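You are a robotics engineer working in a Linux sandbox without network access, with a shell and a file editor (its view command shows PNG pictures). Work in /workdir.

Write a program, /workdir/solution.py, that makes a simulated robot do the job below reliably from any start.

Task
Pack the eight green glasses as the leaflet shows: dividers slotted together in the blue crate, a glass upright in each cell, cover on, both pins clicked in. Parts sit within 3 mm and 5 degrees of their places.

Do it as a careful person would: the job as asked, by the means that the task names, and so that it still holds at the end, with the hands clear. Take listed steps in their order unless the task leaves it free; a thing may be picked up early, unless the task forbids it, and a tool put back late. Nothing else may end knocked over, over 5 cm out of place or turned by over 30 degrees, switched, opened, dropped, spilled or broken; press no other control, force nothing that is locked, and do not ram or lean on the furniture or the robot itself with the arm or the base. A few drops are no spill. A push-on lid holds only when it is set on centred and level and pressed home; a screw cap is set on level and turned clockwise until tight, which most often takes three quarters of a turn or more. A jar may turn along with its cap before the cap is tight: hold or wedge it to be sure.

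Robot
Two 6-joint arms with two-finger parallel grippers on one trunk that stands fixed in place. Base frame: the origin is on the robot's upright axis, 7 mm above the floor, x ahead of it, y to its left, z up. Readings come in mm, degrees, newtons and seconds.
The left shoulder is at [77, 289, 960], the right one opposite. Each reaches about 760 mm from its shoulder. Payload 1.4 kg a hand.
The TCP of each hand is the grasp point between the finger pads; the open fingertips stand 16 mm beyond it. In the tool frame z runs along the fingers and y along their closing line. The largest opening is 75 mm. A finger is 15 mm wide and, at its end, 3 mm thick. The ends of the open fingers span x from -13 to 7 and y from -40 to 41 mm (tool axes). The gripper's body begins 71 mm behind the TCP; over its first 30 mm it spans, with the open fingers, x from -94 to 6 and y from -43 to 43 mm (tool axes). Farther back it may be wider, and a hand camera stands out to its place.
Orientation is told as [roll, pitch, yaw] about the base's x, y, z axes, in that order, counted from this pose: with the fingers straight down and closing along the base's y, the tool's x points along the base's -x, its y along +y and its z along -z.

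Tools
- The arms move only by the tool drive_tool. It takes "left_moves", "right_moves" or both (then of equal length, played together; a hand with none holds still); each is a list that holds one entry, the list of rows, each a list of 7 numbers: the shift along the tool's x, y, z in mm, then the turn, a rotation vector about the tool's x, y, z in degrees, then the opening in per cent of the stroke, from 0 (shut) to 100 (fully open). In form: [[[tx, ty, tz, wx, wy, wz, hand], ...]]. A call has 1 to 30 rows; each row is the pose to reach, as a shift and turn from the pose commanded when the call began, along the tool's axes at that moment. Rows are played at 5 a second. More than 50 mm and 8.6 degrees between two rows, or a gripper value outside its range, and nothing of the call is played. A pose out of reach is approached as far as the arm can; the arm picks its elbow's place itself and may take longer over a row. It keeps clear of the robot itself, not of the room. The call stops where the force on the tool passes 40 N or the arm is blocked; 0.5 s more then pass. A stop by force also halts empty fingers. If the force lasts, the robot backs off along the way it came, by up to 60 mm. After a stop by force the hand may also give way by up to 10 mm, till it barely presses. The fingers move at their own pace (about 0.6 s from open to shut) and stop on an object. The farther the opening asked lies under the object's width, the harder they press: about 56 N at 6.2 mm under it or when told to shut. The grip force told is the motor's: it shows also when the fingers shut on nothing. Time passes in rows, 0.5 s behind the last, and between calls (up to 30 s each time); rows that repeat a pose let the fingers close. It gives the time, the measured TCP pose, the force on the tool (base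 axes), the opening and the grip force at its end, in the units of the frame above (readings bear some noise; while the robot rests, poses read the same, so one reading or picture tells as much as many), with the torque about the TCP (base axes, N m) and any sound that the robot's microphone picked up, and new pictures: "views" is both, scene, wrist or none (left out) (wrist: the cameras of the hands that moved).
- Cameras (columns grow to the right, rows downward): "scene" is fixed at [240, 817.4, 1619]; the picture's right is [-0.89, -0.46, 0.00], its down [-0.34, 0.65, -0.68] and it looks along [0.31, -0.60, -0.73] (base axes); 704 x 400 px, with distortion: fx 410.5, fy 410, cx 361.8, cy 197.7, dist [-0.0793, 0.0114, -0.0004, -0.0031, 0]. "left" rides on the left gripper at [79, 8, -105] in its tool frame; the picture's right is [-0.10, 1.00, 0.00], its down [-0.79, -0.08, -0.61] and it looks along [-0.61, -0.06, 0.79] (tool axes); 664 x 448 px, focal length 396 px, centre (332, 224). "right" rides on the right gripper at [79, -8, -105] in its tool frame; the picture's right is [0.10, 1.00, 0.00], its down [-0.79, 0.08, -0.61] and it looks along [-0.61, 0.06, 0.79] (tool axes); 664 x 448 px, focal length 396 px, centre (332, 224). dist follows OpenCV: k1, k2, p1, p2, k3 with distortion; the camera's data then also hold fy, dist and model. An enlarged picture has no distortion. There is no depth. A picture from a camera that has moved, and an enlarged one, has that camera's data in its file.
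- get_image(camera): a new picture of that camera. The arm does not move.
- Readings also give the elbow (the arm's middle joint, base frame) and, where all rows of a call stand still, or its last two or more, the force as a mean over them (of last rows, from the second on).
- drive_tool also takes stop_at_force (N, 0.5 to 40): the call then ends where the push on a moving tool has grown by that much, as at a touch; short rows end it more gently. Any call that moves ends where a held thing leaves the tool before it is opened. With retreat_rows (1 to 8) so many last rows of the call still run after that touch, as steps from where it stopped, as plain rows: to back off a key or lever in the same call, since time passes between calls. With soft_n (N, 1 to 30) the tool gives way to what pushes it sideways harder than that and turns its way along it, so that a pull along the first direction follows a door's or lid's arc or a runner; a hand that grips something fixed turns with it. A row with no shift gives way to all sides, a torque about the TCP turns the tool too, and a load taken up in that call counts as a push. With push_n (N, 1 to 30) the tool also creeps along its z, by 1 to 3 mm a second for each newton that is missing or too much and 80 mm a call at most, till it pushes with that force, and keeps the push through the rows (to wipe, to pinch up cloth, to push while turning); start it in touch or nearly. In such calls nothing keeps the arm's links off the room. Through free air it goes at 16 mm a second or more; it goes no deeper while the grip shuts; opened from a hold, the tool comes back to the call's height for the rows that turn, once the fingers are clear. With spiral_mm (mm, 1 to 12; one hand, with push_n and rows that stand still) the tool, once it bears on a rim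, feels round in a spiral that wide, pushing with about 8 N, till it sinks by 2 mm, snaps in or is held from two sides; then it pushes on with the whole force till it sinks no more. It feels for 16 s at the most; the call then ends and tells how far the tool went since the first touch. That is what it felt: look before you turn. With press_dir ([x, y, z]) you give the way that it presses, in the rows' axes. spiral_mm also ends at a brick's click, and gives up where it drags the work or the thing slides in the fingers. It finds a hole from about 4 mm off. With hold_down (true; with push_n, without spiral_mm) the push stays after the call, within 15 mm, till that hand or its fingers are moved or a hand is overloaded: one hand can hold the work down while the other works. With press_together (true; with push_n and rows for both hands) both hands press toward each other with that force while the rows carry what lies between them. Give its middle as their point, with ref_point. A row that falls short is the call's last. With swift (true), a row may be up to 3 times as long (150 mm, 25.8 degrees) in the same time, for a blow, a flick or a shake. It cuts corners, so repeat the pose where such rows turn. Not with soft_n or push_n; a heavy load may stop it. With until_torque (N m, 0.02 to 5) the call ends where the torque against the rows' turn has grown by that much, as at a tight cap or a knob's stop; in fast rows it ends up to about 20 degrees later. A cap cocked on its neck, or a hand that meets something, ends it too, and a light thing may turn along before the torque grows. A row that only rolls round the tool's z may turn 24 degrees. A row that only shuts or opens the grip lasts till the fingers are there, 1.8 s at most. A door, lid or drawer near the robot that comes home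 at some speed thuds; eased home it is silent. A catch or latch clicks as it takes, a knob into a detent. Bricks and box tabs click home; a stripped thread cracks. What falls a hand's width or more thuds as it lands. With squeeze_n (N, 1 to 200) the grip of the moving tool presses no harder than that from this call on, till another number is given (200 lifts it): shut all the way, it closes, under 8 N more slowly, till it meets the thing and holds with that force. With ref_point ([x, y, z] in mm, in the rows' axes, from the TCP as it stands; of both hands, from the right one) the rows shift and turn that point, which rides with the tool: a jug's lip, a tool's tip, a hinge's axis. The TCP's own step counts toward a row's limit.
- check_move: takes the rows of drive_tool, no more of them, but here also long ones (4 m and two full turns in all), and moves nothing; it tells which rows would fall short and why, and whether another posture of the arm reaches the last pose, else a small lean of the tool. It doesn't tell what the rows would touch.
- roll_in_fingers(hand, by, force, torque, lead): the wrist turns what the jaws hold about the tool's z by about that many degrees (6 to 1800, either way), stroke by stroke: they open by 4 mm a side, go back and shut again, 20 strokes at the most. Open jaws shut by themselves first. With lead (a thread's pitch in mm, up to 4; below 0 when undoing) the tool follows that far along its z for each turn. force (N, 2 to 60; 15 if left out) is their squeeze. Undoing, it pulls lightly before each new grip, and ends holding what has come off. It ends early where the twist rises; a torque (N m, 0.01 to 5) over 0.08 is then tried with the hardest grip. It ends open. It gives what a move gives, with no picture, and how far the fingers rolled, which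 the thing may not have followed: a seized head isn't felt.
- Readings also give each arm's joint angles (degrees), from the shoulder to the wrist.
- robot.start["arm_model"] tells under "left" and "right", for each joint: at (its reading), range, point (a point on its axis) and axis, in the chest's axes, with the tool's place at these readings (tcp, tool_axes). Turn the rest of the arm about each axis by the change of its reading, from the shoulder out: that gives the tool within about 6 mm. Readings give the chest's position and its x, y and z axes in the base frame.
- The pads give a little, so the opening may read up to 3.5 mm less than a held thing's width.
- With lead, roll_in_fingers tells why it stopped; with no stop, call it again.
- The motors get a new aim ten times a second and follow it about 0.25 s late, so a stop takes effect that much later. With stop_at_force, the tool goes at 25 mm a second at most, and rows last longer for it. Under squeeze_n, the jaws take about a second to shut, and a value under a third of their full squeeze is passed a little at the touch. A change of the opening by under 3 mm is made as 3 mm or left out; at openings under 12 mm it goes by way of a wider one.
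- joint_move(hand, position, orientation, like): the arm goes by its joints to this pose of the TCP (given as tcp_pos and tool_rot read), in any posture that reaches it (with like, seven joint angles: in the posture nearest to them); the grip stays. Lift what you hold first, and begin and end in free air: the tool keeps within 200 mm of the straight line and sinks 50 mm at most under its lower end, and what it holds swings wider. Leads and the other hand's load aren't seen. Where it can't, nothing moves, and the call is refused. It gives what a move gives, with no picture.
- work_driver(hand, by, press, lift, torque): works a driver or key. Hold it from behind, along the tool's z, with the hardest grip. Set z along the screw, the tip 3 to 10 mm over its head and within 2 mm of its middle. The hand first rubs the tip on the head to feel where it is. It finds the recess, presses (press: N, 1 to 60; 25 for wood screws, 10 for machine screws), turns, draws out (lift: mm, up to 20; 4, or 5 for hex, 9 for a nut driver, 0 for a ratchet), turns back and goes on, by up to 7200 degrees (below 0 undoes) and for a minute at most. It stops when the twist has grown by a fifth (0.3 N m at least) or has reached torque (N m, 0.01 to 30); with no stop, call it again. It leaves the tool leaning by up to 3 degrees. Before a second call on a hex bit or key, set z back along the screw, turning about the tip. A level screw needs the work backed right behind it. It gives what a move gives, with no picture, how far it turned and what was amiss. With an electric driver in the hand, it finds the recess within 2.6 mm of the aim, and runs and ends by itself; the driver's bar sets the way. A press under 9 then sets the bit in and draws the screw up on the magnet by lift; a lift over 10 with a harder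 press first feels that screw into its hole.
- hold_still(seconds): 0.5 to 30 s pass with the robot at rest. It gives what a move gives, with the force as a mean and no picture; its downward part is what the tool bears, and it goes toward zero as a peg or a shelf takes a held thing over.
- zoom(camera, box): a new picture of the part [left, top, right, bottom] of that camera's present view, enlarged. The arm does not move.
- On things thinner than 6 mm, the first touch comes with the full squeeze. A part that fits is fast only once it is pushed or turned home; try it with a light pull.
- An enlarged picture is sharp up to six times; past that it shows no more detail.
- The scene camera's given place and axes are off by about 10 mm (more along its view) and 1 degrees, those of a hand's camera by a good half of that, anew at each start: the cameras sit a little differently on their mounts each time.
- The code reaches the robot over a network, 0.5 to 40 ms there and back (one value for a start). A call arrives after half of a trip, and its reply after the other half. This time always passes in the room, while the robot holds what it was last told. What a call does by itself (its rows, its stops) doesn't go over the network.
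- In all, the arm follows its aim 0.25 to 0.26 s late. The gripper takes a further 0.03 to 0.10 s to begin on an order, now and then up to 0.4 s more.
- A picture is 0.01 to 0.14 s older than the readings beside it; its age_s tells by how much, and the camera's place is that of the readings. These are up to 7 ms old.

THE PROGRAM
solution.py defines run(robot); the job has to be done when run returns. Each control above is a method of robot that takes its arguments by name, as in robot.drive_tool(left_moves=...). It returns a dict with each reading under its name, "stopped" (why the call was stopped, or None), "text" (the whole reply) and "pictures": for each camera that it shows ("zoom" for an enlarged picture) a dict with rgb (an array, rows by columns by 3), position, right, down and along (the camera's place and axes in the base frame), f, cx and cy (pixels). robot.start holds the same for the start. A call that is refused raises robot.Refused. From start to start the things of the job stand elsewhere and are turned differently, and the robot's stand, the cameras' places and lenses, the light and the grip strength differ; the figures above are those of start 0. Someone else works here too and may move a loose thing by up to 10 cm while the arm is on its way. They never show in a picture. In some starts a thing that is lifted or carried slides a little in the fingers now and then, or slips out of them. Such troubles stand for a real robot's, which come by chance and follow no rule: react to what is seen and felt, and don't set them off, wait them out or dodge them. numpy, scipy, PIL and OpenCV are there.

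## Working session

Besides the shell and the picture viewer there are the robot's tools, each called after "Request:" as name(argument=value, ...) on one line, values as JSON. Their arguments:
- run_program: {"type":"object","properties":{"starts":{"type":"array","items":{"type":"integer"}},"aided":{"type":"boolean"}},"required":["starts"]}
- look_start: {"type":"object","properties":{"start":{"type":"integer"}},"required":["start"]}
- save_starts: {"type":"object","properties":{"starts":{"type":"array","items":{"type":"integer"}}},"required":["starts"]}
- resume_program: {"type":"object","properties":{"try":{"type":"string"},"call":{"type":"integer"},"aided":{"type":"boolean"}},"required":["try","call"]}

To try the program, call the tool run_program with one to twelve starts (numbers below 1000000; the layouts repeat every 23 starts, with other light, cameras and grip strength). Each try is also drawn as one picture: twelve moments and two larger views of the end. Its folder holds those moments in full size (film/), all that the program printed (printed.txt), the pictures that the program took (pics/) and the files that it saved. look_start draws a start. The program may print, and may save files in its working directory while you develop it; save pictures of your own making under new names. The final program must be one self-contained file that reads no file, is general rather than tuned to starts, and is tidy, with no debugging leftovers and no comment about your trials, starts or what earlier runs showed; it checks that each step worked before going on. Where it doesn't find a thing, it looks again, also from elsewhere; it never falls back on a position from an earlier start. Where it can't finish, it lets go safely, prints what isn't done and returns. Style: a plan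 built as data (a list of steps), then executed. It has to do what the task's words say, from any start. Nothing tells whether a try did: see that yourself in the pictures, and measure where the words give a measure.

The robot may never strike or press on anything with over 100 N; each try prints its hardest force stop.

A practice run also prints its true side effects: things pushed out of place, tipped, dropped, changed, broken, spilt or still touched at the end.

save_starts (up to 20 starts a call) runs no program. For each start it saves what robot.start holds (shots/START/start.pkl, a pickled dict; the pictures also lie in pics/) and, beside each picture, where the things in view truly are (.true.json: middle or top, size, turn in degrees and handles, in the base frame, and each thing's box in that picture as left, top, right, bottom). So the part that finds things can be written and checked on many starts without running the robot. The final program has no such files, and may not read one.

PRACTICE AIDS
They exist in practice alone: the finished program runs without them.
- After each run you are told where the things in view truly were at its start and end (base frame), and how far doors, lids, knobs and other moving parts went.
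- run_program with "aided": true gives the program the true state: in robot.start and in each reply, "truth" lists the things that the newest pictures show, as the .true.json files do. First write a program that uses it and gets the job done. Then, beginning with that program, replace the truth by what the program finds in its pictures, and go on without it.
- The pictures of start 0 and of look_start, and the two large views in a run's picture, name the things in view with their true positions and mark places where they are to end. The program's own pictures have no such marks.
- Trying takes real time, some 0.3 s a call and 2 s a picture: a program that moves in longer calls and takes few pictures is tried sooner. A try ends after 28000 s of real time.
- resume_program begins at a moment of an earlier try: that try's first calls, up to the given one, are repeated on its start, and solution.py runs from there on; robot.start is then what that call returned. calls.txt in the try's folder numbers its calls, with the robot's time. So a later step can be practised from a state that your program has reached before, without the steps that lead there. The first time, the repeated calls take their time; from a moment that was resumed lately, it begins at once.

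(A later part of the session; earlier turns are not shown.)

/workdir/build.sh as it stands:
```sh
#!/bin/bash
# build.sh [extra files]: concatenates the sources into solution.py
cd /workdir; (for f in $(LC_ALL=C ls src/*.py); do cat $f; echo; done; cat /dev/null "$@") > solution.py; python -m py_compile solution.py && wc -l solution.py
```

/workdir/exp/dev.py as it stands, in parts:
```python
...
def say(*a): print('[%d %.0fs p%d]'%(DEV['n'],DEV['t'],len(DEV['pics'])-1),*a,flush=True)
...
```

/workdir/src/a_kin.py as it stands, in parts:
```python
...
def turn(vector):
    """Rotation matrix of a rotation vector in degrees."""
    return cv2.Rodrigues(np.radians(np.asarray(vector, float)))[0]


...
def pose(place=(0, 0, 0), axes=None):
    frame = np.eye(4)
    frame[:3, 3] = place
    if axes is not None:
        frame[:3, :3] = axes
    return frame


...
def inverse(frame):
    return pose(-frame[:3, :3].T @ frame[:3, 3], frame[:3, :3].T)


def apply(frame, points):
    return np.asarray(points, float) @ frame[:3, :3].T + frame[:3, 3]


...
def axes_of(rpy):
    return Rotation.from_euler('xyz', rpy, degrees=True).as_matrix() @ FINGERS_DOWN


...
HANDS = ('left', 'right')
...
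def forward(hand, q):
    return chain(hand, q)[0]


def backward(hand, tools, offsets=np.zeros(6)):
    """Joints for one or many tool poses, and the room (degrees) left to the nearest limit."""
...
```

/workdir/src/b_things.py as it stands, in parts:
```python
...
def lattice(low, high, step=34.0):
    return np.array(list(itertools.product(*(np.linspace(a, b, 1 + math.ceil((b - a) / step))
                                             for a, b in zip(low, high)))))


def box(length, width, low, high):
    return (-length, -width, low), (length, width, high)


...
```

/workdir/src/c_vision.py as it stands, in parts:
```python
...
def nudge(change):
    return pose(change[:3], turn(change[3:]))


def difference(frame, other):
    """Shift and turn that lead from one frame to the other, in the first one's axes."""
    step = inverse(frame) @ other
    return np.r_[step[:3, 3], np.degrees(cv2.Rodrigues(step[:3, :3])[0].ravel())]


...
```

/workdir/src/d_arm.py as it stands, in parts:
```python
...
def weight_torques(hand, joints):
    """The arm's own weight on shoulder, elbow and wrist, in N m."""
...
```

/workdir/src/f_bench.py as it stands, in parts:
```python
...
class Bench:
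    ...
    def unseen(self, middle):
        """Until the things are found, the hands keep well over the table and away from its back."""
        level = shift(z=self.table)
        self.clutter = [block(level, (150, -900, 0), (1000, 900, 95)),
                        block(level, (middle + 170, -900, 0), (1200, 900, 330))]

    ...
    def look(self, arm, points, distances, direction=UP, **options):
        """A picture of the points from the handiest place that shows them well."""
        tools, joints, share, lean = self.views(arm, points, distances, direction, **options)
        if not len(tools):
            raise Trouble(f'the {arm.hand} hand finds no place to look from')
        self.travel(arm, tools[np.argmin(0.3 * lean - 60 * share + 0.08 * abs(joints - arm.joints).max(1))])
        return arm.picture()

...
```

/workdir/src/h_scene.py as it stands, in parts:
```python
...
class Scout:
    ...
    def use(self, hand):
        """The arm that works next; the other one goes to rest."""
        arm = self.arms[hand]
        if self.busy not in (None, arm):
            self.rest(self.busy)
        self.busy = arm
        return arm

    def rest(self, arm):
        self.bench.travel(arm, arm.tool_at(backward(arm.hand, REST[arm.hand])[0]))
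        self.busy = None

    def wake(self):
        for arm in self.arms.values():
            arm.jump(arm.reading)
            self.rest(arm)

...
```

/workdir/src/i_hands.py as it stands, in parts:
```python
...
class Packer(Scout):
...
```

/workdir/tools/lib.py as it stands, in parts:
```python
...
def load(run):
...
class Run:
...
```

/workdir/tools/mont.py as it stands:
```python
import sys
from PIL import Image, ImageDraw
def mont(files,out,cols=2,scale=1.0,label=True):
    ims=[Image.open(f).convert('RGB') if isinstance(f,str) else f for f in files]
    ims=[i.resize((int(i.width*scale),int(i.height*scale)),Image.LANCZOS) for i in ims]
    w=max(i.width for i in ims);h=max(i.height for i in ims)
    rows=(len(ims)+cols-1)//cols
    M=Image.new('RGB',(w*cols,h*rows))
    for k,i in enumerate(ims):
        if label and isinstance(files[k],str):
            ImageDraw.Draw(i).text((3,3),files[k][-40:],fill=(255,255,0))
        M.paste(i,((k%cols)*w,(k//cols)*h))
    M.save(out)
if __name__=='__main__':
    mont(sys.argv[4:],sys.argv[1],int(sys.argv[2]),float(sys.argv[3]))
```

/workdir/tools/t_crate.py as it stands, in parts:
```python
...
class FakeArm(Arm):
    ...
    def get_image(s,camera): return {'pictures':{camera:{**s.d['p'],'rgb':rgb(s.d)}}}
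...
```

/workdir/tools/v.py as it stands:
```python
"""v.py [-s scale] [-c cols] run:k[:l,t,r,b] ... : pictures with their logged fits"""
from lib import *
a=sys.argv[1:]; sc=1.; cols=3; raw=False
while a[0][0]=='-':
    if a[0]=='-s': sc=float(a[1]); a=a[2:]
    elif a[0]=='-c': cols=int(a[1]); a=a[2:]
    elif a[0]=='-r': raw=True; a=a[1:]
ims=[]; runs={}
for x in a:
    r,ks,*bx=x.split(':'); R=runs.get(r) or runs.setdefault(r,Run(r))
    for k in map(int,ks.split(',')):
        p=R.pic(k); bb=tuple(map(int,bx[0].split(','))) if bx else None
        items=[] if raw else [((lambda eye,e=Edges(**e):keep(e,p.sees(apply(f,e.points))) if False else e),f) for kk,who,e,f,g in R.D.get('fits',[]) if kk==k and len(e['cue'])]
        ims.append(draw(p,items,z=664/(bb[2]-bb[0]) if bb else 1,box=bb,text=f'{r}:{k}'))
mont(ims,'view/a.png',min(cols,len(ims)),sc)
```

```bash
cd /workdir && tail -42 runs/016_start12/out.txt | cut -c1-200; ls runs/016_start12
```

```text
[476 673s p129]   fit see_held 0.75 83 [ 0.6  0.2 -0.1  0.1 -0.1 -0.1]
[476 673s p129]   fit see_crate 0.31 51 [ 1.2 -0.2 -0.1 -0.   0.   0.2]
[480 677s p129] entered 9.132553112410783
[482 678s p130]   fit see_held 0.71 77 [ 0.  -0.1 -0.1  0.4  0.3 -0.1]
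[482 678s p130]   fit see_crate 0.36 59 [ 0.7 -0.5  0.8  0.   0.  -0. ]
[488 683s p130] entered 9.318108542127852
[490 684s p131]   fit see_held 0.68 74 [ 0.1  0.1 -0.1  0.2  0.2 -0.1]
[490 684s p131]   fit see_crate 0.35 59 [ 0.1  0.9 -1.2 -0.  -0.1 -0.1]
[495 688s p131] entered 0.03610300848837511
[496 689s p131] down 0.48830445463062233
[497 691s p131] pressed 5 -0.22707450954431607
[502 696s p132] insert -> TRUE [array([-0.,  0.,  0.,  0.])]
[502 696s p132] CARRY pin 2 call 502 cpu 31
[505 705s p133] TAKE right pin [ 348.8 -346.   765.5] tilt 0 lean 0 cost 1.3 grip 2
[507 708s p134]   fit see_thing 0.73 53 [-1.6  3.   3.3 -1.1 -2.7 -0. ]
[511 712s p135]   fit see_thing 0.67 61 [ 1.2 -0.   1.  -0.6 -1.9  0. ]
[516 717s p136]   fit see_held 0.46 17 [ 0.7  0.  -1.1  0.3  1.5 -0. ]
the pin is not in the hand as it should be
Traceback (most recent call last):
  File "solution.py", line 1836, in run
    try: (globals().get('experiment') or _run)(Rec(robot))
         ~~~~~~~~~~~~~~~~~~~~~~~~~~~~~~~~~~~~~^^^^^^^^^^^^
  File "solution.py", line 1755, in run
    action(packer, *arguments)
    ~~~~~~^^^^^^^^^^^^^^^^^^^^
  File "solution.py", line 1713, in fill
    self.carry(kind, vacant)
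    ~~~~~~~~~~^^^^^^^^^^^^^^
  File "solution.py", line 1807, in new
    r=old(self,*a,**k)
  File "solution.py", line 1700, in carry
    self.take(arm, thing, move)
    ~~~~~~~~~^^^^^^^^^^^^^^^^^^
  File "solution.py", line 1807, in new
    r=old(self,*a,**k)
  File "solution.py", line 1627, in take
    self.see_held(arm, arm.picture())
    ~~~~~~~~~~~~~^^^^^^^^^^^^^^^^^^^^
  File "solution.py", line 1605, in see_held
    raise Trouble(f'the {arm.held.kind.name} is not in the hand as it should be')
<run_path>.Trouble: the pin is not in the hand as it should be
[517 717s p137] cpu 31
calls.txt
dev.pkl
film
film.png
out.txt
pics
printed.txt
solution.py
```

```bash
cd /workdir && cat > /tmp/q.py <<'E'
from lib import *
R=Run('12')
last=None
for k,d in enumerate(R.P):
    T=[t for t in d['truth'] or [] if 'pin' in t['name']]
    s=[(np.round(t['centre']).tolist(),t['tilt']) for t in T]
    if T: print(k,d['hand'],d['n'],'%.0f'%d['t'],np.round(d['tool'][:3,3]),s)
E
PYTHONPATH=tools python3 /tmp/q.py | awk 'NR<8 || NR%4==0' | cut -c1-170; cat runs/016_start12/printed.txt | head -30
```

```text
<run_path>.Trouble: the pin is not in the hand as it should beTraceback (most recent call last):
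  File "/tmp/q.py", line 1, in <module>
    from lib import *
  File "/workdir/tools/lib.py", line 4, in <module>
    for _f in sorted(glob.glob('/workdir/src/*.py')): exec(compile(open(_f).read(),_f,'exec'))
                                                      ~~~~^^^^^^^^^^^^^^^^^^^^^^^^^^^^^^^^^^^^
  File "/workdir/src/_head.py", line 9, in <module>
    import cv2
ModuleNotFoundError: No module named 'cv2'
```

```bash
cd /workdir && echo $PYTHONPATH; which python python3; cp /tmp/q.py tools/q.py; python3 tools/q.py | awk 'NR<8 || NR%4==0' | cut -c1-170
```

```text
/bin/python
/bin/python3
0 left 6 11 [ 448.  205. 1003.] [([352.0, -349.0, 772.0], 0), ([264.0, -354.0, 760.0], 87)]
1 left 7 11 [ 448.  205. 1003.] [([352.0, -349.0, 772.0], 0), ([264.0, -354.0, 760.0], 87)]
2 left 10 20 [304.  46. 949.] [([352.0, -349.0, 772.0], 0), ([264.0, -354.0, 760.0], 87)]
3 left 12 24 [ 457.  160. 1001.] [([352.0, -349.0, 772.0], 0), ([264.0, -354.0, 760.0], 87)]
4 left 14 26 [ 409.   -1. 1020.] [([352.0, -349.0, 772.0], 0), ([264.0, -354.0, 760.0], 87)]
5 left 16 28 [370. 124. 995.] [([352.0, -349.0, 772.0], 0), ([264.0, -354.0, 760.0], 87)]
6 left 18 33 [412.  45. 955.] [([352.0, -349.0, 772.0], 0), ([264.0, -354.0, 760.0], 87)]
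7 left 20 37 [ 363.   72. 1003.] [([352.0, -349.0, 772.0], 0), ([264.0, -354.0, 760.0], 87)]
11 left 28 48 [328.  30. 984.] [([352.0, -349.0, 772.0], 0), ([264.0, -354.0, 760.0], 87)]
15 right 36 66 [298.  38. 928.] [([352.0, -349.0, 772.0], 0), ([264.0, -354.0, 760.0], 87)]
19 right 44 82 [416. -60. 910.] [([352.0, -349.0, 772.0], 0), ([264.0, -354.0, 760.0], 87)]
23 right 52 92 [ 428.  -39. 1007.] [([352.0, -349.0, 772.0], 0), ([264.0, -354.0, 760.0], 87)]
27 left 63 116 [ 497.   90. 1050.] [([352.0, -349.0, 772.0], 0), ([264.0, -354.0, 760.0], 87)]
31 left 71 126 [ 472.  478. 1048.] [([352.0, -349.0, 772.0], 0), ([264.0, -354.0, 760.0], 87)]
35 right 81 144 [ 347. -187. 1053.] [([352.0, -349.0, 772.0], 0), ([264.0, -354.0, 760.0], 87)]
39 left 90 174 [480. 414. 849.] [([352.0, -349.0, 772.0], 0), ([264.0, -354.0, 760.0], 87)]
43 left 105 189 [489.  80. 835.] [([352.0, -349.0, 772.0], 0), ([264.0, -354.0, 760.0], 87)]
47 left 122 210 [407. 464. 793.] [([352.0, -349.0, 772.0], 0), ([264.0, -354.0, 760.0], 87)]
51 left 141 233 [462. 119. 836.] [([352.0, -349.0, 772.0], 0), ([264.0, -354.0, 760.0], 87)]
55 left 152 249 [484. 499. 854.] [([352.0, -349.0, 772.0], 0), ([264.0, -354.0, 760.0], 87)]
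59 left 170 274 [557. 452. 931.] [([352.0, -349.0, 772.0], 0), ([264.0, -354.0, 760.0], 87)]
63 left 186 294 [421.  23. 852.] [([352.0, -349.0, 772.0], 0), ([264.0, -354.0, 760.0], 87)]
67 right 204 322 [ 317. -282.  867.] [([352.0, -349.0, 772.0], 0), ([264.0, -354.0, 760.0], 87)]
71 right 217 338 [444. -41. 857.] [([352.0, -349.0, 772.0], 0), ([265.0, -355.0, 760.0], 87)]
75 right 238 363 [ 407. -353.  810.] [([352.0, -349.0, 772.0], 0), ([265.0, -355.0, 760.0], 87)]
79 right 263 391 [452.  20. 857.] [([352.0, -349.0, 772.0], 0), ([265.0, -355.0, 760.0], 87)]
83 left 275 414 [ 316. -144.  894.] [([352.0, -349.0, 772.0], 0), ([265.0, -355.0, 760.0], 87)]
87 right 295 444 [ 437. -301.  866.] [([352.0, -349.0, 772.0], 0), ([265.0, -355.0, 760.0], 87)]
91 right 306 458 [ 474. -114.  936.] [([352.0, -349.0, 772.0], 0), ([265.0, -355.0, 760.0], 87)]
95 right 327 484 [ 424. -193.  865.] [([352.0, -349.0, 772.0], 0), ([265.0, -355.0, 760.0], 87)]
99 right 340 499 [511.  14. 857.] [([352.0, -349.0, 772.0], 0), ([265.0, -355.0, 760.0], 87)]
103 right 358 523 [ 496. -282.  813.] [([352.0, -349.0, 772.0], 0), ([265.0, -355.0, 760.0], 87)]
107 right 382 551 [457.  82. 856.] [([352.0, -349.0, 772.0], 0), ([265.0, -355.0, 760.0], 87)]
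111 right 393 568 [ 510. -364.  898.] [([352.0, -349.0, 772.0], 0), ([265.0, -355.0, 760.0], 87)]
115 right 413 594 [ 509. -159.  866.] [([352.0, -349.0, 772.0], 0), ([265.0, -355.0, 760.0], 87)]
119 right 425 611 [429.  51. 897.] [([352.0, -349.0, 772.0], 0), ([265.0, -355.0, 760.0], 87)]
123 left 458 650 [471. 376. 959.] [([352.0, -349.0, 772.0], 0), ([265.0, -355.0, 760.0], 87)]
127 left 470 665 [528. 320. 866.] [([352.0, -349.0, 772.0], 0), ([265.0, -355.0, 760.0], 87)]
131 left 490 684 [487.  52. 859.] [([352.0, -349.0, 772.0], 0), ([265.0, -355.0, 760.0], 87)]
135 right 511 712 [ 351. -347.  783.] [([352.0, -349.0, 772.0], 0), ([265.0, -355.0, 760.0], 87)]
```

```bash
cd /workdir && python3 tools/q.py | tail -5 | cut -c1-170; python3 tools/v.py -s 0.6 12:133,134,135,136,137
```

```text
133 right 505 705 [ 364. -375.  835.] [([352.0, -349.0, 772.0], 0), ([265.0, -355.0, 760.0], 87)]
134 right 507 708 [ 347. -347.  834.] [([352.0, -349.0, 772.0], 0), ([265.0, -355.0, 760.0], 87)]
135 right 511 712 [ 351. -347.  783.] [([352.0, -349.0, 772.0], 0), ([265.0, -355.0, 760.0], 87)]
136 right 516 717 [ 351. -345.  845.] [([352.0, -348.0, 833.0], 4), ([177.0, -414.0, 752.0], 90)]
137 right 517 717 [ 351. -345.  845.] [([352.0, -348.0, 833.0], 4), ([166.0, -413.0, 748.0], 119)]
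```

View /workdir/view/a.png

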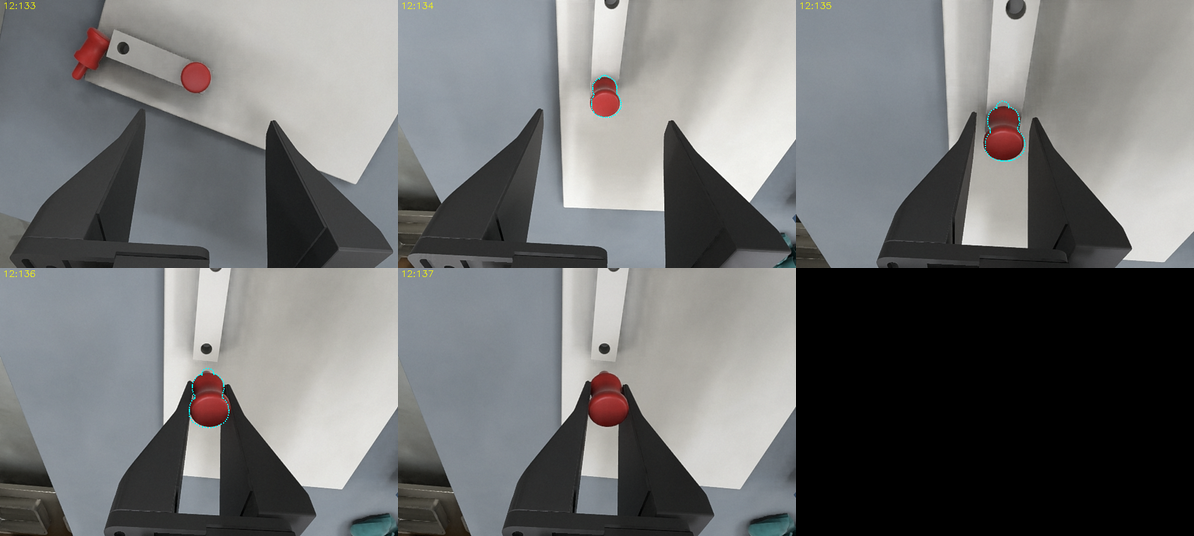

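```bash
cd /workdir && python3 - <<'E'
import json
T=json.load(open('shots/12/pics/000_scene.true.json'))
print({k:v for k,v in T.items() if k!='things'})
seen=set()
for t in T['things']:
    if t['name'] not in seen: print(t); seen.add(t['name'])
E
grep -n "pin" runs/016_start0/out.txt | cut -c1-150; tail -32 runs/016_start0/out.txt | head -18| cut -c1-120; python3 tools/v.py -s 0.75 -c 3 12:136:270,150,430,290 12:135:270,150,430,290 0:152:250,130,440,310
```

```text
{'time_s': 0.0}
{'name': 'blue glass crate', 'centre': [491.0, 45.0, 765.0], 'size': [331.0, 135.0, 46.0], 'yaw': -96.0, 'tilt': 0, 'foot_top_z': [742.0, 788.0], 'box': [319, 182, 404, 242]}
{'name': 'long divider', 'centre': [516.0, 406.0, 770.0], 'size': [252.0, 3.0, 40.0], 'yaw': -5.0, 'tilt': 0, 'foot_top_z': [750.0, 790.0], 'box': [273, 154, 323, 186]}
{'name': 'short divider', 'centre': [595.0, 441.0, 770.0], 'size': [116.0, 3.0, 40.0], 'yaw': -5.0, 'tilt': 0, 'foot_top_z': [750.0, 790.0], 'box': [295, 149, 318, 167]}
{'name': 'green dessert glass', 'centre': [529.0, -191.0, 783.0], 'size': [49.0, 47.0, 66.0], 'yaw': -40.0, 'tilt': 0, 'foot_top_z': [750.0, 816.0], 'box': [413, 219, 428, 242]}
{'name': 'clear crate cover', 'centre': [507.0, 311.0, 783.0], 'size': [331.0, 133.0, 65.0], 'yaw': -5.0, 'tilt': 0, 'foot_top_z': [750.0, 815.0], 'box': [277, 157, 350, 205]}
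{'name': 'red locking pin', 'centre': [352.0, -349.0, 772.0], 'size': [21.0, 21.0, 42.0], 'yaw': -97.0, 'tilt': 0, 'foot_top_z': [751.0, 793.0], 'box': [424, 278, 431, 287]}
3:[83 142s p36] CRATE_MOVE call 83 cpu 9 [('long ', 1), ('short', 3), ('cover', 1), ('glass', 8), ('pin', 2)]
11:[102 189s p41] CRATE_MOVE call 102 cpu 20 [('long ', 1), ('short', 3), ('cover', 1), ('glass', 8), ('pin', 2)]
195:[490 691s p132] CARRY pin 2 call 490 cpu 35
196:[493 700s p133] TAKE right pin [ 492.8 -337.7  747.4] tilt 88 lean 2 cost 1.1 grip 11
199:the fingers missed the pin
200:[509 722s p135] CARRY pin 2 call 509 cpu 36
201:[511 725s p136] CARRY pin 2 call 511 cpu 36
202:[522 740s p141] TAKE right pin [ 475.9 -271.   743. ] tilt 83 lean 7 cost 0.9 grip 11
209:[538 764s p145] CARRY pin 2 call 538 cpu 37
210:[540 766s p146] TAKE right pin [ 387.6 -363.8  738.8] tilt 87 lean 32 cost 9.6 grip 8
233:the pin does not go into its seat
253:<run_path>.Trouble: the pin does not go into its seat
[575 807s p152] entered 15.178263256556761
[577 808s p153]   fit see_held 0.79 54 [ 0.1 -0.1 -0.  -0.1 -0.2  0.3]
[577 808s p153]   fit see_crate 0.37 41 [-0.2  0.   0.4  0.4 -0.  -0.3]
[585 817s p153] entered 14.99109647150361
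[587 818s p154]   fit see_held 0.77 51 [-0.   0.  -0.1 -0.   0.4  0. ]
[587 818s p154]   fit see_crate 0.63 90 [-0.4  0.   0.2  0.1  0.  -0.1]
[595 827s p154] entered 14.097791448440425
[597 828s p155]   fit see_held 0.75 52 [-0.1  0.1  0.   0.   0.1 -0.1]
[597 828s p155]   fit see_crate 0.69 100 [-0.5 -0.2 -0.1  0.   0.1  0.1]
[605 836s p155] entered 15.119895453553369
the pin does not go into its seat
Traceback (most recent call last):
  File "solution.py", line 1836, in run
    try: (globals().get('experiment') or _run)(Rec(robot))
         ~~~~~~~~~~~~~~~~~~~~~~~~~~~~~~~~~~~~~^^^^^^^^^^^^
  File "solution.py", line 1755, in run
    action(packer, *arguments)
    ~~~~~~^^^^^^^^^^^^^^^^^^^^
```

View /workdir/view/a.png

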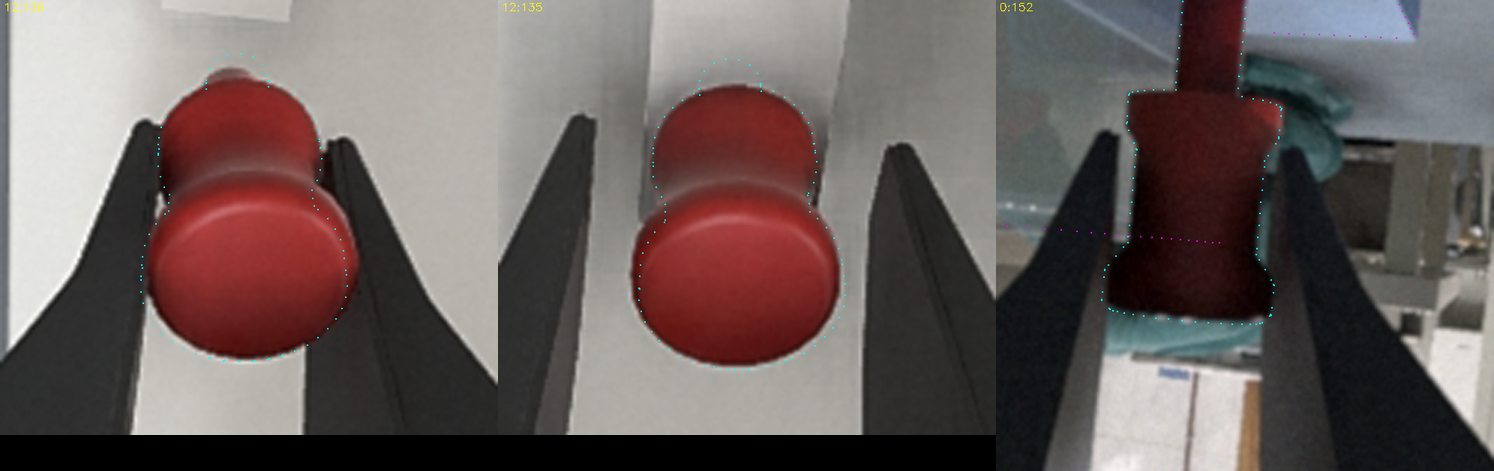

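```bash
cd /workdir && cat > tools/q.py <<'E'
from lib import *
R=Run('0')
for k in range(149,len(R.P)):
    d=R.P[k]; c=[t for t in d['truth'] if 'blue glass' in t['name']][0]; C=pose((*c['centre'][:2],c['foot_top_z'][0]),turn((0,0,c['yaw'])))
    print(k,c['centre'],c['yaw'],[(apply(inverse(C),t['centre']).round(1),t['tilt']) for t in d['truth'] if 'pin' in t['name']])
E
python3 tools/q.py; python3 tools/v.py -s 0.75 -c 3 0:150,151,155
```

```text
149 [427.0, 21.0, 756.0] 100.0 [(array([-376.2,  100.9,   70. ]), 87), (array([-389. ,  -75.6,   18. ]), 87)]
150 [427.0, 21.0, 756.0] 100.0 [(array([160.3,  68.2, 116. ]), 0), (array([-389. ,  -75.6,   18. ]), 87)]
151 [427.0, 21.0, 756.0] 100.0 [(array([151. ,   3.8,  74. ]), 0), (array([-389. ,  -75.6,   18. ]), 87)]
152 [427.0, 21.0, 756.0] 100.0 [(array([149. ,   4.2,  64. ]), 1), (array([-389. ,  -75.6,   18. ]), 87)]
153 [427.0, 21.0, 756.0] 100.0 [(array([148.2,   5.4,  64. ]), 1), (array([-389. ,  -75.6,   18. ]), 87)]
154 [427.0, 21.0, 756.0] 100.0 [(array([149.2,   5.2,  69. ]), 2), (array([-389. ,  -75.6,   18. ]), 87)]
155 [427.0, 21.0, 756.0] 100.0 [(array([149.2,   5.2,  66. ]), 1), (array([-389. ,  -75.6,   18. ]), 87)]
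156 [427.0, 21.0, 756.0] 100.0 [(array([151.8,   2.7,  61. ]), 0), (array([-389. ,  -75.6,   18. ]), 87)]
```

View /workdir/view/a.png

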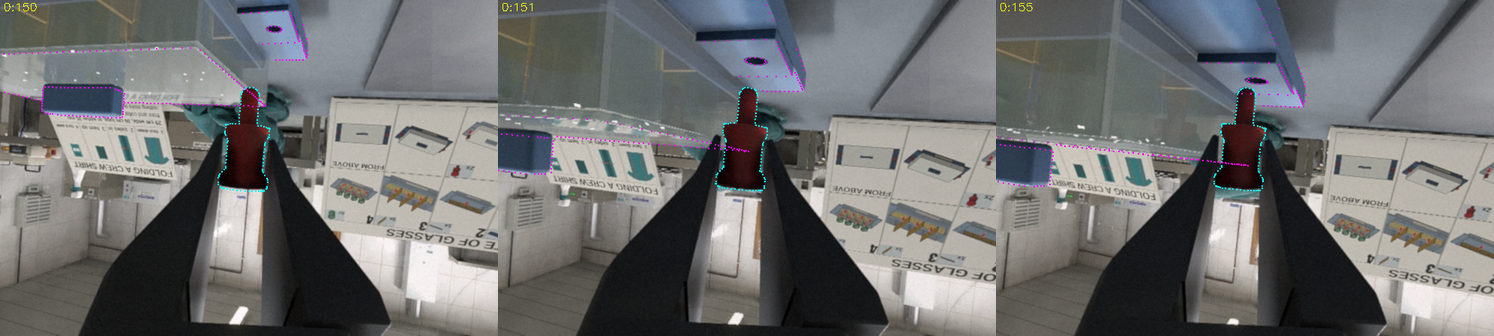

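```bash
cd /workdir && cat > tools/q.py <<'E'
from lib import *
R=Run('0')
for i,(name,kw,r) in enumerate(R.D['calls']):
    if 555<i<590 and name=='drive_tool':
        print(i+1,r['right_joint angles'],r['right_tcp_pos'],r['right_ft_force'],[l[:200] for l in r['text'].split('\n') if l and not l.startswith(('time_s','left_','right_','chest'))])
E
python3 tools/q.py; grep -h TEXT runs/016*/out.txt | cut -c1-330
```

```text
557 [72.9, 60.9, 0.0, 45.3, 62.2, 143.6, 74.2] [320.4, 176.9, 873.1] [-0.7, -3.5, -0.3] ["right hand out of reach, approached as far as the arm can: row 27 (row 27: the arm would meet the robot's body; short by 6.0 mm and 0.0 degrees)", "right joints allow a turn about the tool's z of: [40.0, -30.0]"]
559 [66.3, 66.3, 0.0, 35.9, 57.7, 142.4, 63.4] [386.2, 175.4, 871.9] [-0.7, -4.0, -0.3] ["right joints allow a turn about the tool's z of: [50.0, -10.0]"]
560 [66.3, 68.0, 0.0, 35.3, 57.0, 142.3, 64.0] [387.1, 177.5, 859.8] [-4.3, -12.2, -0.7] ["right joints allow a turn about the tool's z of: [50.0, -10.0]"]
561 [66.3, 67.9, 0.0, 36.1, 56.5, 142.2, 63.8] [386.4, 176.8, 856.9] [-2.8, -7.6, -0.9] ["right joints allow a turn about the tool's z of: [50.0, -10.0]"]
562 [66.4, 68.7, 0.0, 40.3, 51.3, 142.2, 63.8] [385.9, 178.0, 831.1] [2.1, 8.2, -0.3] ["right joints allow a turn about the tool's z of: [50.0, -20.0]"]
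564 [66.2, 69.8, 0.0, 38.4, 52.8, 141.7, 63.7] [386.6, 177.3, 828.4] [-3.2, -11.7, 1.0] ["right joints allow a turn about the tool's z of: [50.0, -10.0]"]
565 [66.2, 70.3, 0.0, 37.5, 53.4, 141.7, 63.8] [386.4, 177.8, 828.2] [-3.6, -7.4, 0.6] ["right joints allow a turn about the tool's z of: [50.0, -10.0]"]
566 [66.3, 70.8, 0.0, 36.6, 53.3, 141.5, 63.7] [386.3, 180.7, 827.7] [3.3, 7.7, -0.5] ["right joints allow a turn about the tool's z of: [50.0, -10.0]"]
567 [66.2, 70.7, 0.0, 37.8, 52.3, 141.6, 63.7] [387.1, 179.5, 823.3] [1.4, 1.8, 0.4] ["right joints allow a turn about the tool's z of: [50.0, -10.0]"]
568 [66.4, 70.1, 0.0, 40.7, 49.5, 141.8, 63.9] [385.7, 180.3, 817.0] [2.4, 7.1, -0.1] ["right joints allow a turn about the tool's z of: [50.0, -20.0]"]
569 [66.1, 70.0, 0.0, 39.7, 51.5, 141.7, 63.6] [386.8, 175.8, 821.1] [1.3, 2.4, -0.6] ["right joints allow a turn about the tool's z of: [50.0, -10.0]"]
571 [66.3, 69.9, 0.0, 39.1, 52.3, 141.4, 63.8] [384.5, 177.5, 824.0] [-1.0, -4.4, 0.6] ["right joints allow a turn about the tool's z of: [50.0, -20.0]"]
572 [66.0, 70.0, 0.0, 38.5, 52.9, 141.4, 64.1] [386.8, 176.0, 825.7] [-1.2, -4.0, -0.1] ["right joints allow a turn about the tool's z of: [50.0, -10.0]"]
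573 [66.1, 71.1, 0.0, 36.0, 53.9, 141.2, 64.0] [387.4, 179.9, 827.1] [4.5, 10.5, -1.2] ["right joints allow a turn about the tool's z of: [50.0, -10.0]"]
574 [66.2, 70.6, 0.0, 38.0, 52.3, 141.2, 64.0] [386.1, 179.7, 822.0] [-1.8, -6.0, -0.4] ["right joints allow a turn about the tool's z of: [50.0, -10.0]"]
575 [66.2, 70.5, 0.0, 39.5, 50.8, 141.4, 64.0] [386.2, 179.1, 817.4] [-0.9, -2.2, 2.5] ["right joints allow a turn about the tool's z of: [50.0, -20.0]"]
576 [66.0, 70.1, 0.0, 39.4, 52.1, 141.3, 64.0] [386.4, 175.5, 820.9] [-3.6, -10.1, -1.0] ["right joints allow a turn about the tool's z of: [50.0, -10.0]"]
578 [66.2, 70.1, 0.0, 37.9, 53.1, 141.0, 63.3] [385.1, 178.3, 826.4] [-1.7, -4.7, 0.0] ["right joints allow a turn about the tool's z of: [50.0, -10.0]"]
579 [66.0, 70.4, 0.0, 37.3, 53.6, 141.0, 63.6] [386.5, 177.5, 826.6] [-4.7, -10.4, 1.9] ["right joints allow a turn about the tool's z of: [50.0, -10.0]"]
580 [66.3, 71.6, 0.0, 35.1, 54.9, 141.0, 63.9] [384.6, 180.2, 825.9] [-4.4, -12.4, 0.3] ["right joints allow a turn about the tool's z of: [50.0, -10.0]"]
581 [65.9, 71.5, 0.0, 35.4, 54.0, 141.0, 63.4] [389.0, 179.8, 826.1] [2.3, 9.6, -0.7] ["right joints allow a turn about the tool's z of: [50.0, -10.0]"]
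582 [66.1, 71.6, 0.0, 35.5, 54.1, 141.0, 63.7] [386.6, 180.3, 824.4] [-1.0, -0.1, 1.0] ["right joints allow a turn about the tool's z of: [50.0, -10.0]"]
583 [66.2, 71.3, 0.0, 36.7, 53.5, 141.0, 63.8] [385.7, 178.9, 821.5] [-2.9, -8.2, 0.4] ["right joints allow a turn about the tool's z of: [50.0, -10.0]"]
584 [66.2, 71.1, 0.0, 37.3, 53.0, 141.0, 63.9] [385.1, 179.1, 820.4] [1.4, 5.7, -1.3] ["right joints allow a turn about the tool's z of: [50.0, -10.0]"]
585 [66.1, 70.3, 0.0, 39.8, 50.8, 141.4, 63.7] [386.9, 177.4, 817.3] [-1.4, -5.1, 1.2] ["right joints allow a turn about the tool's z of: [50.0, -20.0]"]
586 [66.1, 70.3, 0.0, 37.6, 53.6, 141.1, 63.9] [385.4, 177.2, 826.1] [1.2, 5.2, 0.1] ["right joints allow a turn about the tool's z of: [50.0, -10.0]"]
588 [66.2, 70.4, 0.0, 37.7, 53.4, 141.3, 63.9] [385.2, 177.4, 825.2] [0.5, 0.9, -0.5] ["right joints allow a turn about the tool's z of: [50.0, -10.0]"]
589 [66.3, 70.5, 0.0, 37.0, 53.7, 141.3, 63.9] [385.6, 179.2, 827.6] [2.9, 6.1, -0.6] ["right joints allow a turn about the tool's z of: [50.0, -10.0]"]
590 [66.3, 71.4, 0.0, 35.5, 54.2, 141.4, 63.9] [386.2, 180.6, 826.5] [-3.9, -10.8, -0.4] ["right joints allow a turn about the tool's z of: [50.0, -10.0]"]
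[557 788s p149] TEXT drive_tool None right hand out of reach, approached as far as the arm can: row 27 (row 27: the arm would meet the robot's body; short by 6.0 mm and 0.0 degrees)
```

```bash
cd /workdir && cat > tools/t_lag.py <<'E'
from lib import *
def moves(run):
    R=Run(run); aim={}; q={}; out=[]
    for i,(name,kw,r) in enumerate(R.D['calls']):
        if name=='joint_move': h=kw['hand']; aim[h]=pose(kw['position'],axes_of(kw['orientation'])); q[h]=backward(h,pose(r[h+'_tcp_pos'],axes_of(r[h+'_tool_rot'])))[0]
        if name=='drive_tool':
            h='left' if 'left_moves' in kw else 'right'; rows=kw[h+'_moves'][0]; a0=backward(h,aim[h])[0]; way=np.array([backward(h,aim[h]@nudge(x[:6]))[0] for x in rows]); aim[h]=aim[h]@nudge(rows[-1][:6])
            q1=backward(h,pose(r[h+'_tcp_pos'],axes_of(r[h+'_tool_rot'])))[0]
            out.append(dict(i=i+1,h=h,a0=a0,a1=way[-1],way=way,q0=q[h],q1=q1,n=len(rows),held=r[h+'_gripper_force']>10 and r[h+'_gripper_width']>1,w=r[h+'_gripper_width'],tq=weight_torques(h,q1))); q[h]=q1
    return out
if __name__=='__main__':
    for m in moves('0'):
        if 558<m['i']<591: print(m['i'],m['n'],'moved',(m['q1']-m['q0'])[:5],'lag',(m['a1']-m['q1'])[:5],m['tq'].round(1))
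    for s in '0 2 3 4 5 10 12 14'.split():
        M=moves(s)
        for h in HANDS:
            o=[]
            for j in range(6):
                x=np.array([(np.sign(m['q1'][j]-m['q0'][j]),m['a1'][j]-m['q1'][j]) for m in M if m['h']==h and not m['held'] and .5<abs(m['q1'][j]-m['q0'][j])<25]).reshape(-1,2)
                o.append('%5.2f±%.2f'%((x[:,0]*x[:,1]).mean(),(x[:,0]*x[:,1]).std()))
            print(s,h[0],*o)
E
python3 tools/t_lag.py 2>/dev/null
```

```text
559 6 moved [-6.61  5.47 -9.43 -4.55 -1.27] lag [-0.01  2.93 -4.28  1.72 -0.05] [13.6  5.8  0.7]
560 4 moved [ 0.01  1.67 -0.56 -0.78  0.08] lag [-0.03  1.49 -1.45 -0.03 -0.32] [13.7  5.8  0.7]
561 3 moved [ 0.01 -0.07  0.69 -0.37 -0.14] lag [-0.04  1.92 -2.58  0.76 -0.18] [13.7  5.8  0.7]
562 5 moved [ 0.09  0.98  3.93 -4.92 -0.  ] lag [-0.09  1.5  -0.72 -0.54 -0.11] [13.7  5.8  0.7]
564 3 moved [-0.23  0.76 -1.23  0.89 -0.61] lag [-0.13  1.7  -1.82  0.37 -0.18] [13.8  5.8  0.7]
565 3 moved [ 0.03  0.61 -1.23  0.9  -0.02] lag [ 0.01  1.59 -1.32 -0.3  -0.1 ] [13.8  5.8  0.7]
566 3 moved [ 0.09  0.44 -0.73 -0.16 -0.16] lag [ 0.1   1.7  -1.42 -0.15  0.13] [13.8  5.8  0.7]
567 3 moved [-0.09 -0.08  1.22 -1.14  0.11] lag [ 0.11  1.69 -2.16  0.61  0.26] [13.8  5.8  0.7]
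568 6 moved [ 0.2  -0.55  2.69 -2.59  0.17] lag [ 0.07  2.4  -1.44  0.07 -0.02] [13.8  5.8  0.7]
569 3 moved [-0.29 -0.35 -0.41  1.54 -0.04] lag [-0.07  1.54 -3.63  2.19 -0.24] [13.8  5.8  0.7]
571 1 moved [ 0.2   0.01 -0.84  0.97 -0.3 ] lag [-0.11  1.56 -2.57  1.05 -0.35] [13.8  5.8  0.7]
572 1 moved [-0.29  0.16 -0.76  0.77 -0.07] lag [-0.13  1.99 -2.85  0.65 -0.3 ] [13.8  5.8  0.7]
573 3 moved [ 0.07  1.13 -2.54  0.99 -0.14] lag [ 0.08  1.64 -1.59  0.21 -0.15] [13.8  5.8  0.7]
574 3 moved [ 0.1  -0.43  2.01 -1.63 -0.02] lag [ 0.18  2.03 -3.27  1.28  0.01] [13.8  5.8  0.7]
575 5 moved [ 0.02  0.    1.14 -1.14  0.22] lag [ 0.15  1.8  -0.06 -1.26 -0.15] [13.8  5.8  0.7]
576 3 moved [-0.19 -0.53  0.09  1.06 -0.11] lag [ 0.2   1.14 -2.78  1.35 -0.23] [13.8  5.8  0.7]
578 1 moved [ 0.17 -0.02 -1.25  0.82 -0.34] lag [ 0.12  1.75 -2.36  0.96 -0.05] [13.8  5.8  0.7]
579 1 moved [-0.16  0.16 -0.38  0.33  0.02] lag [ 0.06  2.13 -2.79  0.89  0.22] [13.8  5.8  0.7]
580 3 moved [ 0.29  1.02 -1.9   1.1   0.06] lag [ 0.03  1.72 -1.86  0.19  0.19] [13.8  5.8  0.7]
581 3 moved [-0.43  0.28 -0.51 -0.32 -0.06] lag [-0.03  1.55 -1.28 -0.08  0.08] [13.9  5.8  0.7]
582 3 moved [0.26 0.03 0.29 0.   0.09] lag [ 0.2   1.4  -1.05 -0.38  0.14] [13.9  5.8  0.7]
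583 3 moved [ 0.02 -0.51  1.62 -0.95 -0.05] lag [ 0.22  1.95 -2.64  0.53  0.06] [13.8  5.8  0.7]
584 1 moved [ 0.07  0.25 -0.26  0.21  0.05] lag [ 0.19  2.09 -3.27  1.18  0.11] [13.8  5.8  0.7]
585 5 moved [-0.14 -1.02  2.99 -2.6   0.35] lag [ 0.07  2.57 -1.76 -0.18 -0.4 ] [13.8  5.8  0.7]
586 3 moved [ 0.07  0.08 -2.38  2.94 -0.23] lag [ 0.06  1.37 -2.12  0.61 -0.29] [13.8  5.8  0.7]
588 1 moved [ 0.05  0.05  0.15 -0.21  0.11] lag [ 0.23  1.63 -2.26  0.43  0.53] [13.8  5.8  0.7]
589 1 moved [ 0.03  0.25 -0.99  0.44 -0.  ] lag [ 0.23  2.17 -2.64  0.67  0.54] [13.8  5.8  0.7]
590 3 moved [ 0.02  0.65 -0.99  0.17  0.06] lag [ 0.23  1.98 -2.32  0.73  0.48] [13.9  5.8  0.7]
0 l  0.15±0.10  0.30±0.27  0.18±0.38  0.19±0.30  0.33±0.17  0.13±0.20
0 r  0.10±0.26  0.43±0.52  0.24±0.50  0.25±0.77  0.18±0.47  0.16±0.19
2 l  0.19±0.11  0.30±0.26  0.19±0.30  0.17±0.26  0.23±0.14  0.13±0.18
2 r  0.20±0.08  0.23±0.17  0.18±0.19  0.02±0.24  0.24±0.18  0.16±0.13
3 l  0.15±0.12  0.31±0.23  0.15±0.31  0.19±0.31  0.23±0.13  0.12±0.24
3 r  0.19±0.09  0.12±0.35  0.08±0.35  0.09±0.29  0.32±0.13  0.24±0.19
4 l  0.14±0.15  0.32±0.56  0.30±0.48  0.40±0.70  0.27±0.17  0.08±0.18
4 r  0.08±0.12  0.32±0.26  0.15±0.35  0.03±0.29  0.24±0.18  0.17±0.24
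5 l  0.14±0.10  0.36±0.20  0.20±0.26  0.28±0.35  0.21±0.14  0.12±0.19
5 r  0.16±0.09  0.30±0.20  0.11±0.25  0.12±0.18  0.17±0.17  0.18±0.12
10 l  0.17±0.11  0.19±0.27  0.13±0.44  0.21±0.37  0.22±0.16 -0.00±0.25
10 r  0.15±0.09  0.36±0.27  0.37±0.35  0.28±0.27  0.26±0.11  0.18±0.20
12 l  0.14±0.13  0.33±0.23  0.10±0.43  0.20±0.37  0.21±0.14  0.18±0.16
12 r  0.18±0.13  0.33±0.25  0.24±0.38  0.18±0.32  0.21±0.17  0.17±0.14
14 l  0.20±0.12  0.30±0.14  0.22±0.25  0.10±0.20  0.21±0.17  0.27±0.18
14 r  0.21±0.13  0.23±0.21  0.05±0.28  0.12±0.37  0.25±0.17  0.18±0.18
```

```bash
cd /workdir && cat > tools/q.py <<'E'
from t_lag import *
import matplotlib; matplotlib.use('Agg'); import matplotlib.pyplot as plt
fig,ax=plt.subplots(4,5,figsize=(18,10))
for r,(s,h) in enumerate((('4','left'),('12','right'),('10','right'),('12','left'))):
    M=[m for m in moves(s) if m['h']==h]
    for j in range(5):
        for held in (0,1):
            x=np.array([(m['i'],m['a1'][j]-m['q1'][j],m['q1'][j]-m['q0'][j]) for m in M if m['held']==held and abs(m['q1'][j]-m['q0'][j])>.4]).reshape(-1,3)
            ax[r,j].scatter(x[:,0],x[:,1].clip(-2,2),c=np.where(x[:,2]>0,'r','b'),marker='ox'[held],s=12)
        ax[r,j].set_title(f'{s} {h} j{j+1}'); ax[r,j].grid()
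plt.tight_layout(); plt.savefig('view/a.png',dpi=80)
E
python3 tools/q.py
```

```text
Traceback (most recent call last):
  File "/workdir/tools/q.py", line 2, in <module>
    import matplotlib; matplotlib.use('Agg'); import matplotlib.pyplot as plt
    ^^^^^^^^^^^^^^^^^
ModuleNotFoundError: No module named 'matplotlib'
```

View /workdir/view/a.png

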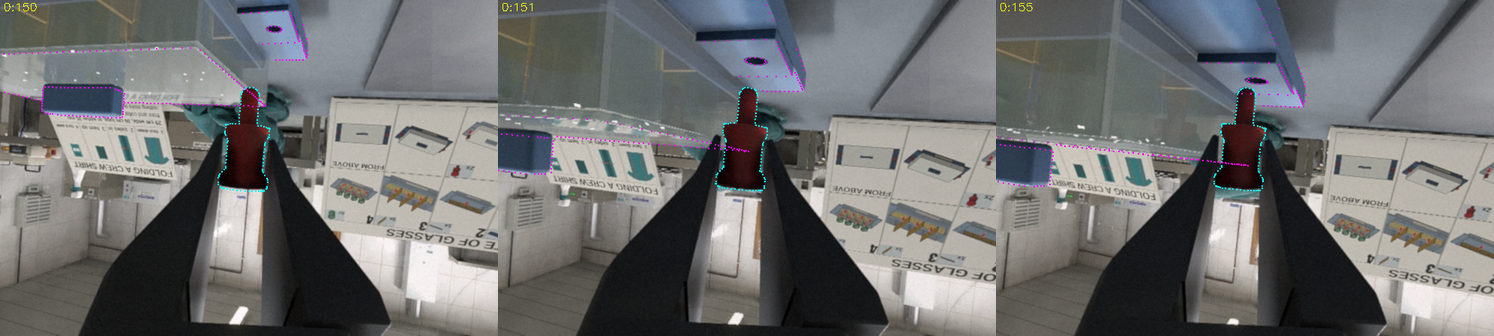

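```bash
cd /workdir && cat > tools/q.py <<'E'
from t_lag import *
def rs(x): return '%5.2f±%.2f'%(np.median(x),1.48*np.median(abs(x-np.median(x)))) if len(x) else ' '*10
for s in '0 2 4 10 12 14'.split():
    A=moves(s)
    for h in HANDS:
        M=[m for m in A if m['h']==h and not m['held']]
        for half in (M[:len(M)//2],M[len(M)//2:]):
            if len(half)<25: continue
            o=[]
            for j in range(5):
                for sg in (1,-1):
                    o.append(rs(np.array([m['a1'][j]-m['q1'][j] for m in half if .5<sg*(m['q1'][j]-m['q0'][j]) and (sg*np.diff(m['way'][:,j])>-1e-3).all()])))
                o.append('|')
            print('%2s'%s,h[0],*o)
E
python3 tools/q.py
```

```text
 0 l  0.19±0.18 -0.16±0.07 |  0.31±0.20 -0.25±0.47 |  0.09±0.34 -0.38±0.44 |  0.09±0.29 -0.10±0.28 |  0.38±0.18 -0.24±0.13 |
 0 l  0.26±0.12 -0.13±0.02 |  0.18±0.31 -0.49±0.13 |  0.25±0.41 -0.01±0.47 |  0.04±0.17 -0.37±0.23 |  0.22±0.03 -0.38±0.08 |
 0 r  0.14±0.08 -0.10±0.07 |  0.41±0.24 -0.37±0.18 |  0.17±0.23 -0.39±0.30 |  0.25±0.29 -0.28±0.32 |  0.25±0.18 -0.31±0.19 |
 0 r  0.12±0.13 -0.07±0.06 |  0.37±0.26 -0.43±0.28 |  0.38±0.45 -0.39±0.71 |  0.29±0.51 -0.43±0.37 |  0.22±0.12 -0.20±0.06 |
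10 l  0.15±0.20 -0.17±0.13 |  0.20±0.23 -0.25±0.25 |  0.12±0.41 -0.10±0.24 |  0.22±0.37 -0.11±0.34 |  0.28±0.12 -0.21±0.14 |
10 l  0.09±0.04 -0.15±0.18 |  0.19±0.19 -0.37±0.20 |  0.21±0.26 -0.27±0.64 |  0.31±0.71 -0.33±0.25 |  0.27±0.10 -0.11±0.01 |
10 r  0.20±0.09 -0.11±0.10 |  0.32±0.26 -0.43±0.21 |  0.36±0.22 -0.37±0.56 |  0.20±0.33 -0.25±0.26 |  0.29±0.11 -0.32±0.14 |
10 r  0.14±0.15 -0.16±0.07 |  0.24±0.18 -0.53±0.25 |  0.35±0.30 -0.46±0.59 |  0.38±0.19 -0.23±0.33 |  0.35±0.17 -0.23±0.15 |
12 l  0.17±0.11 -0.17±0.22 |  0.33±0.18 -0.34±0.22 |  0.21±0.19 -0.33±0.36 |  0.20±0.35 -0.30±0.25 |  0.20±0.15 -0.28±0.18 |
12 l  0.26±0.06 -0.14±0.08 |  0.44±0.23 -0.26±0.13 | -0.08±0.45 -0.49±0.35 |  0.45±0.38  0.05±0.28 |  0.20±0.14 -0.20±0.13 |
12 r  0.08±0.14 -0.22±0.19 |  0.46±0.25 -0.27±0.26 |  0.16±0.27 -0.56±0.34 |  0.32±0.36 -0.18±0.22 |  0.19±0.16 -0.21±0.10 |
12 r  0.21±0.12 -0.11±0.10 |  0.37±0.09 -0.39±0.21 |  0.15±0.27 -0.38±0.36 |  0.34±0.26 -0.13±0.36 |  0.21±0.03 -0.18±0.13 |
```

```bash
cd /workdir && head -8 runs/016_start0/calls.txt | cut -c1-200; cat > exp/e20.py <<'E'
def experiment(robot):
    P=Packer(robot); P.wake(); B=P.bench
    T=robot.get_image(camera='scene')['truth']
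    pins=[t for t in T if 'pin' in t['name']]; B.table=[t for t in T if 'blue glass' in t['name']][0]['foot_top_z'][0]; B.unseen(600)
    arm=P.use('right')
    pts=np.concatenate([np.array(t['centre'])+lattice(*box(40,40,0,0)) for t in pins])
    B.look(arm,pts,(250,300))
    say([(t['centre'],t['tilt']) for t in pins])
    if abs(robot.start['left_tcp_pos'][0]-315)<.2:
        P.rest(arm)
        for q in ([60,45,62,50,70],[30,90,55,0,0],[0,120,55,0,0],[70,40,65,0,0],[45,80,50,-50,0],[20,140,15,0,0],[0,150,25,0,0],[30,150,-30,0,0]):
            o=[]
            for b in (0,30,45,55,60,65,70,75,80,85):
                rows=[difference(arm.aim,forward('right',x)).tolist()+[100] for x in ([-30,5,100,75,0,0],[30,5,100,75,0,0],[b]+q)]
                t=robot.check_move(right_moves=[rows])['text']; o.append('%d:%s'%(b,'BODY' if 'body' in t else 'short' if 'short by' in t else 'ok'))
            say(q,forward('right',[0]+q)[:3,3],*o)
        say(t)
E
./build.sh exp/dev.py exp/e20.py
```

```text
1 0.8 s joint_move
2 4.5 s drive_tool
3 5.2 s joint_move
4 8.4 s drive_tool
5 11.9 s drive_tool
6 12.0 s get_image
7 12.2 s get_image
8 19.0 s drive_tool
1856 solution.py
```

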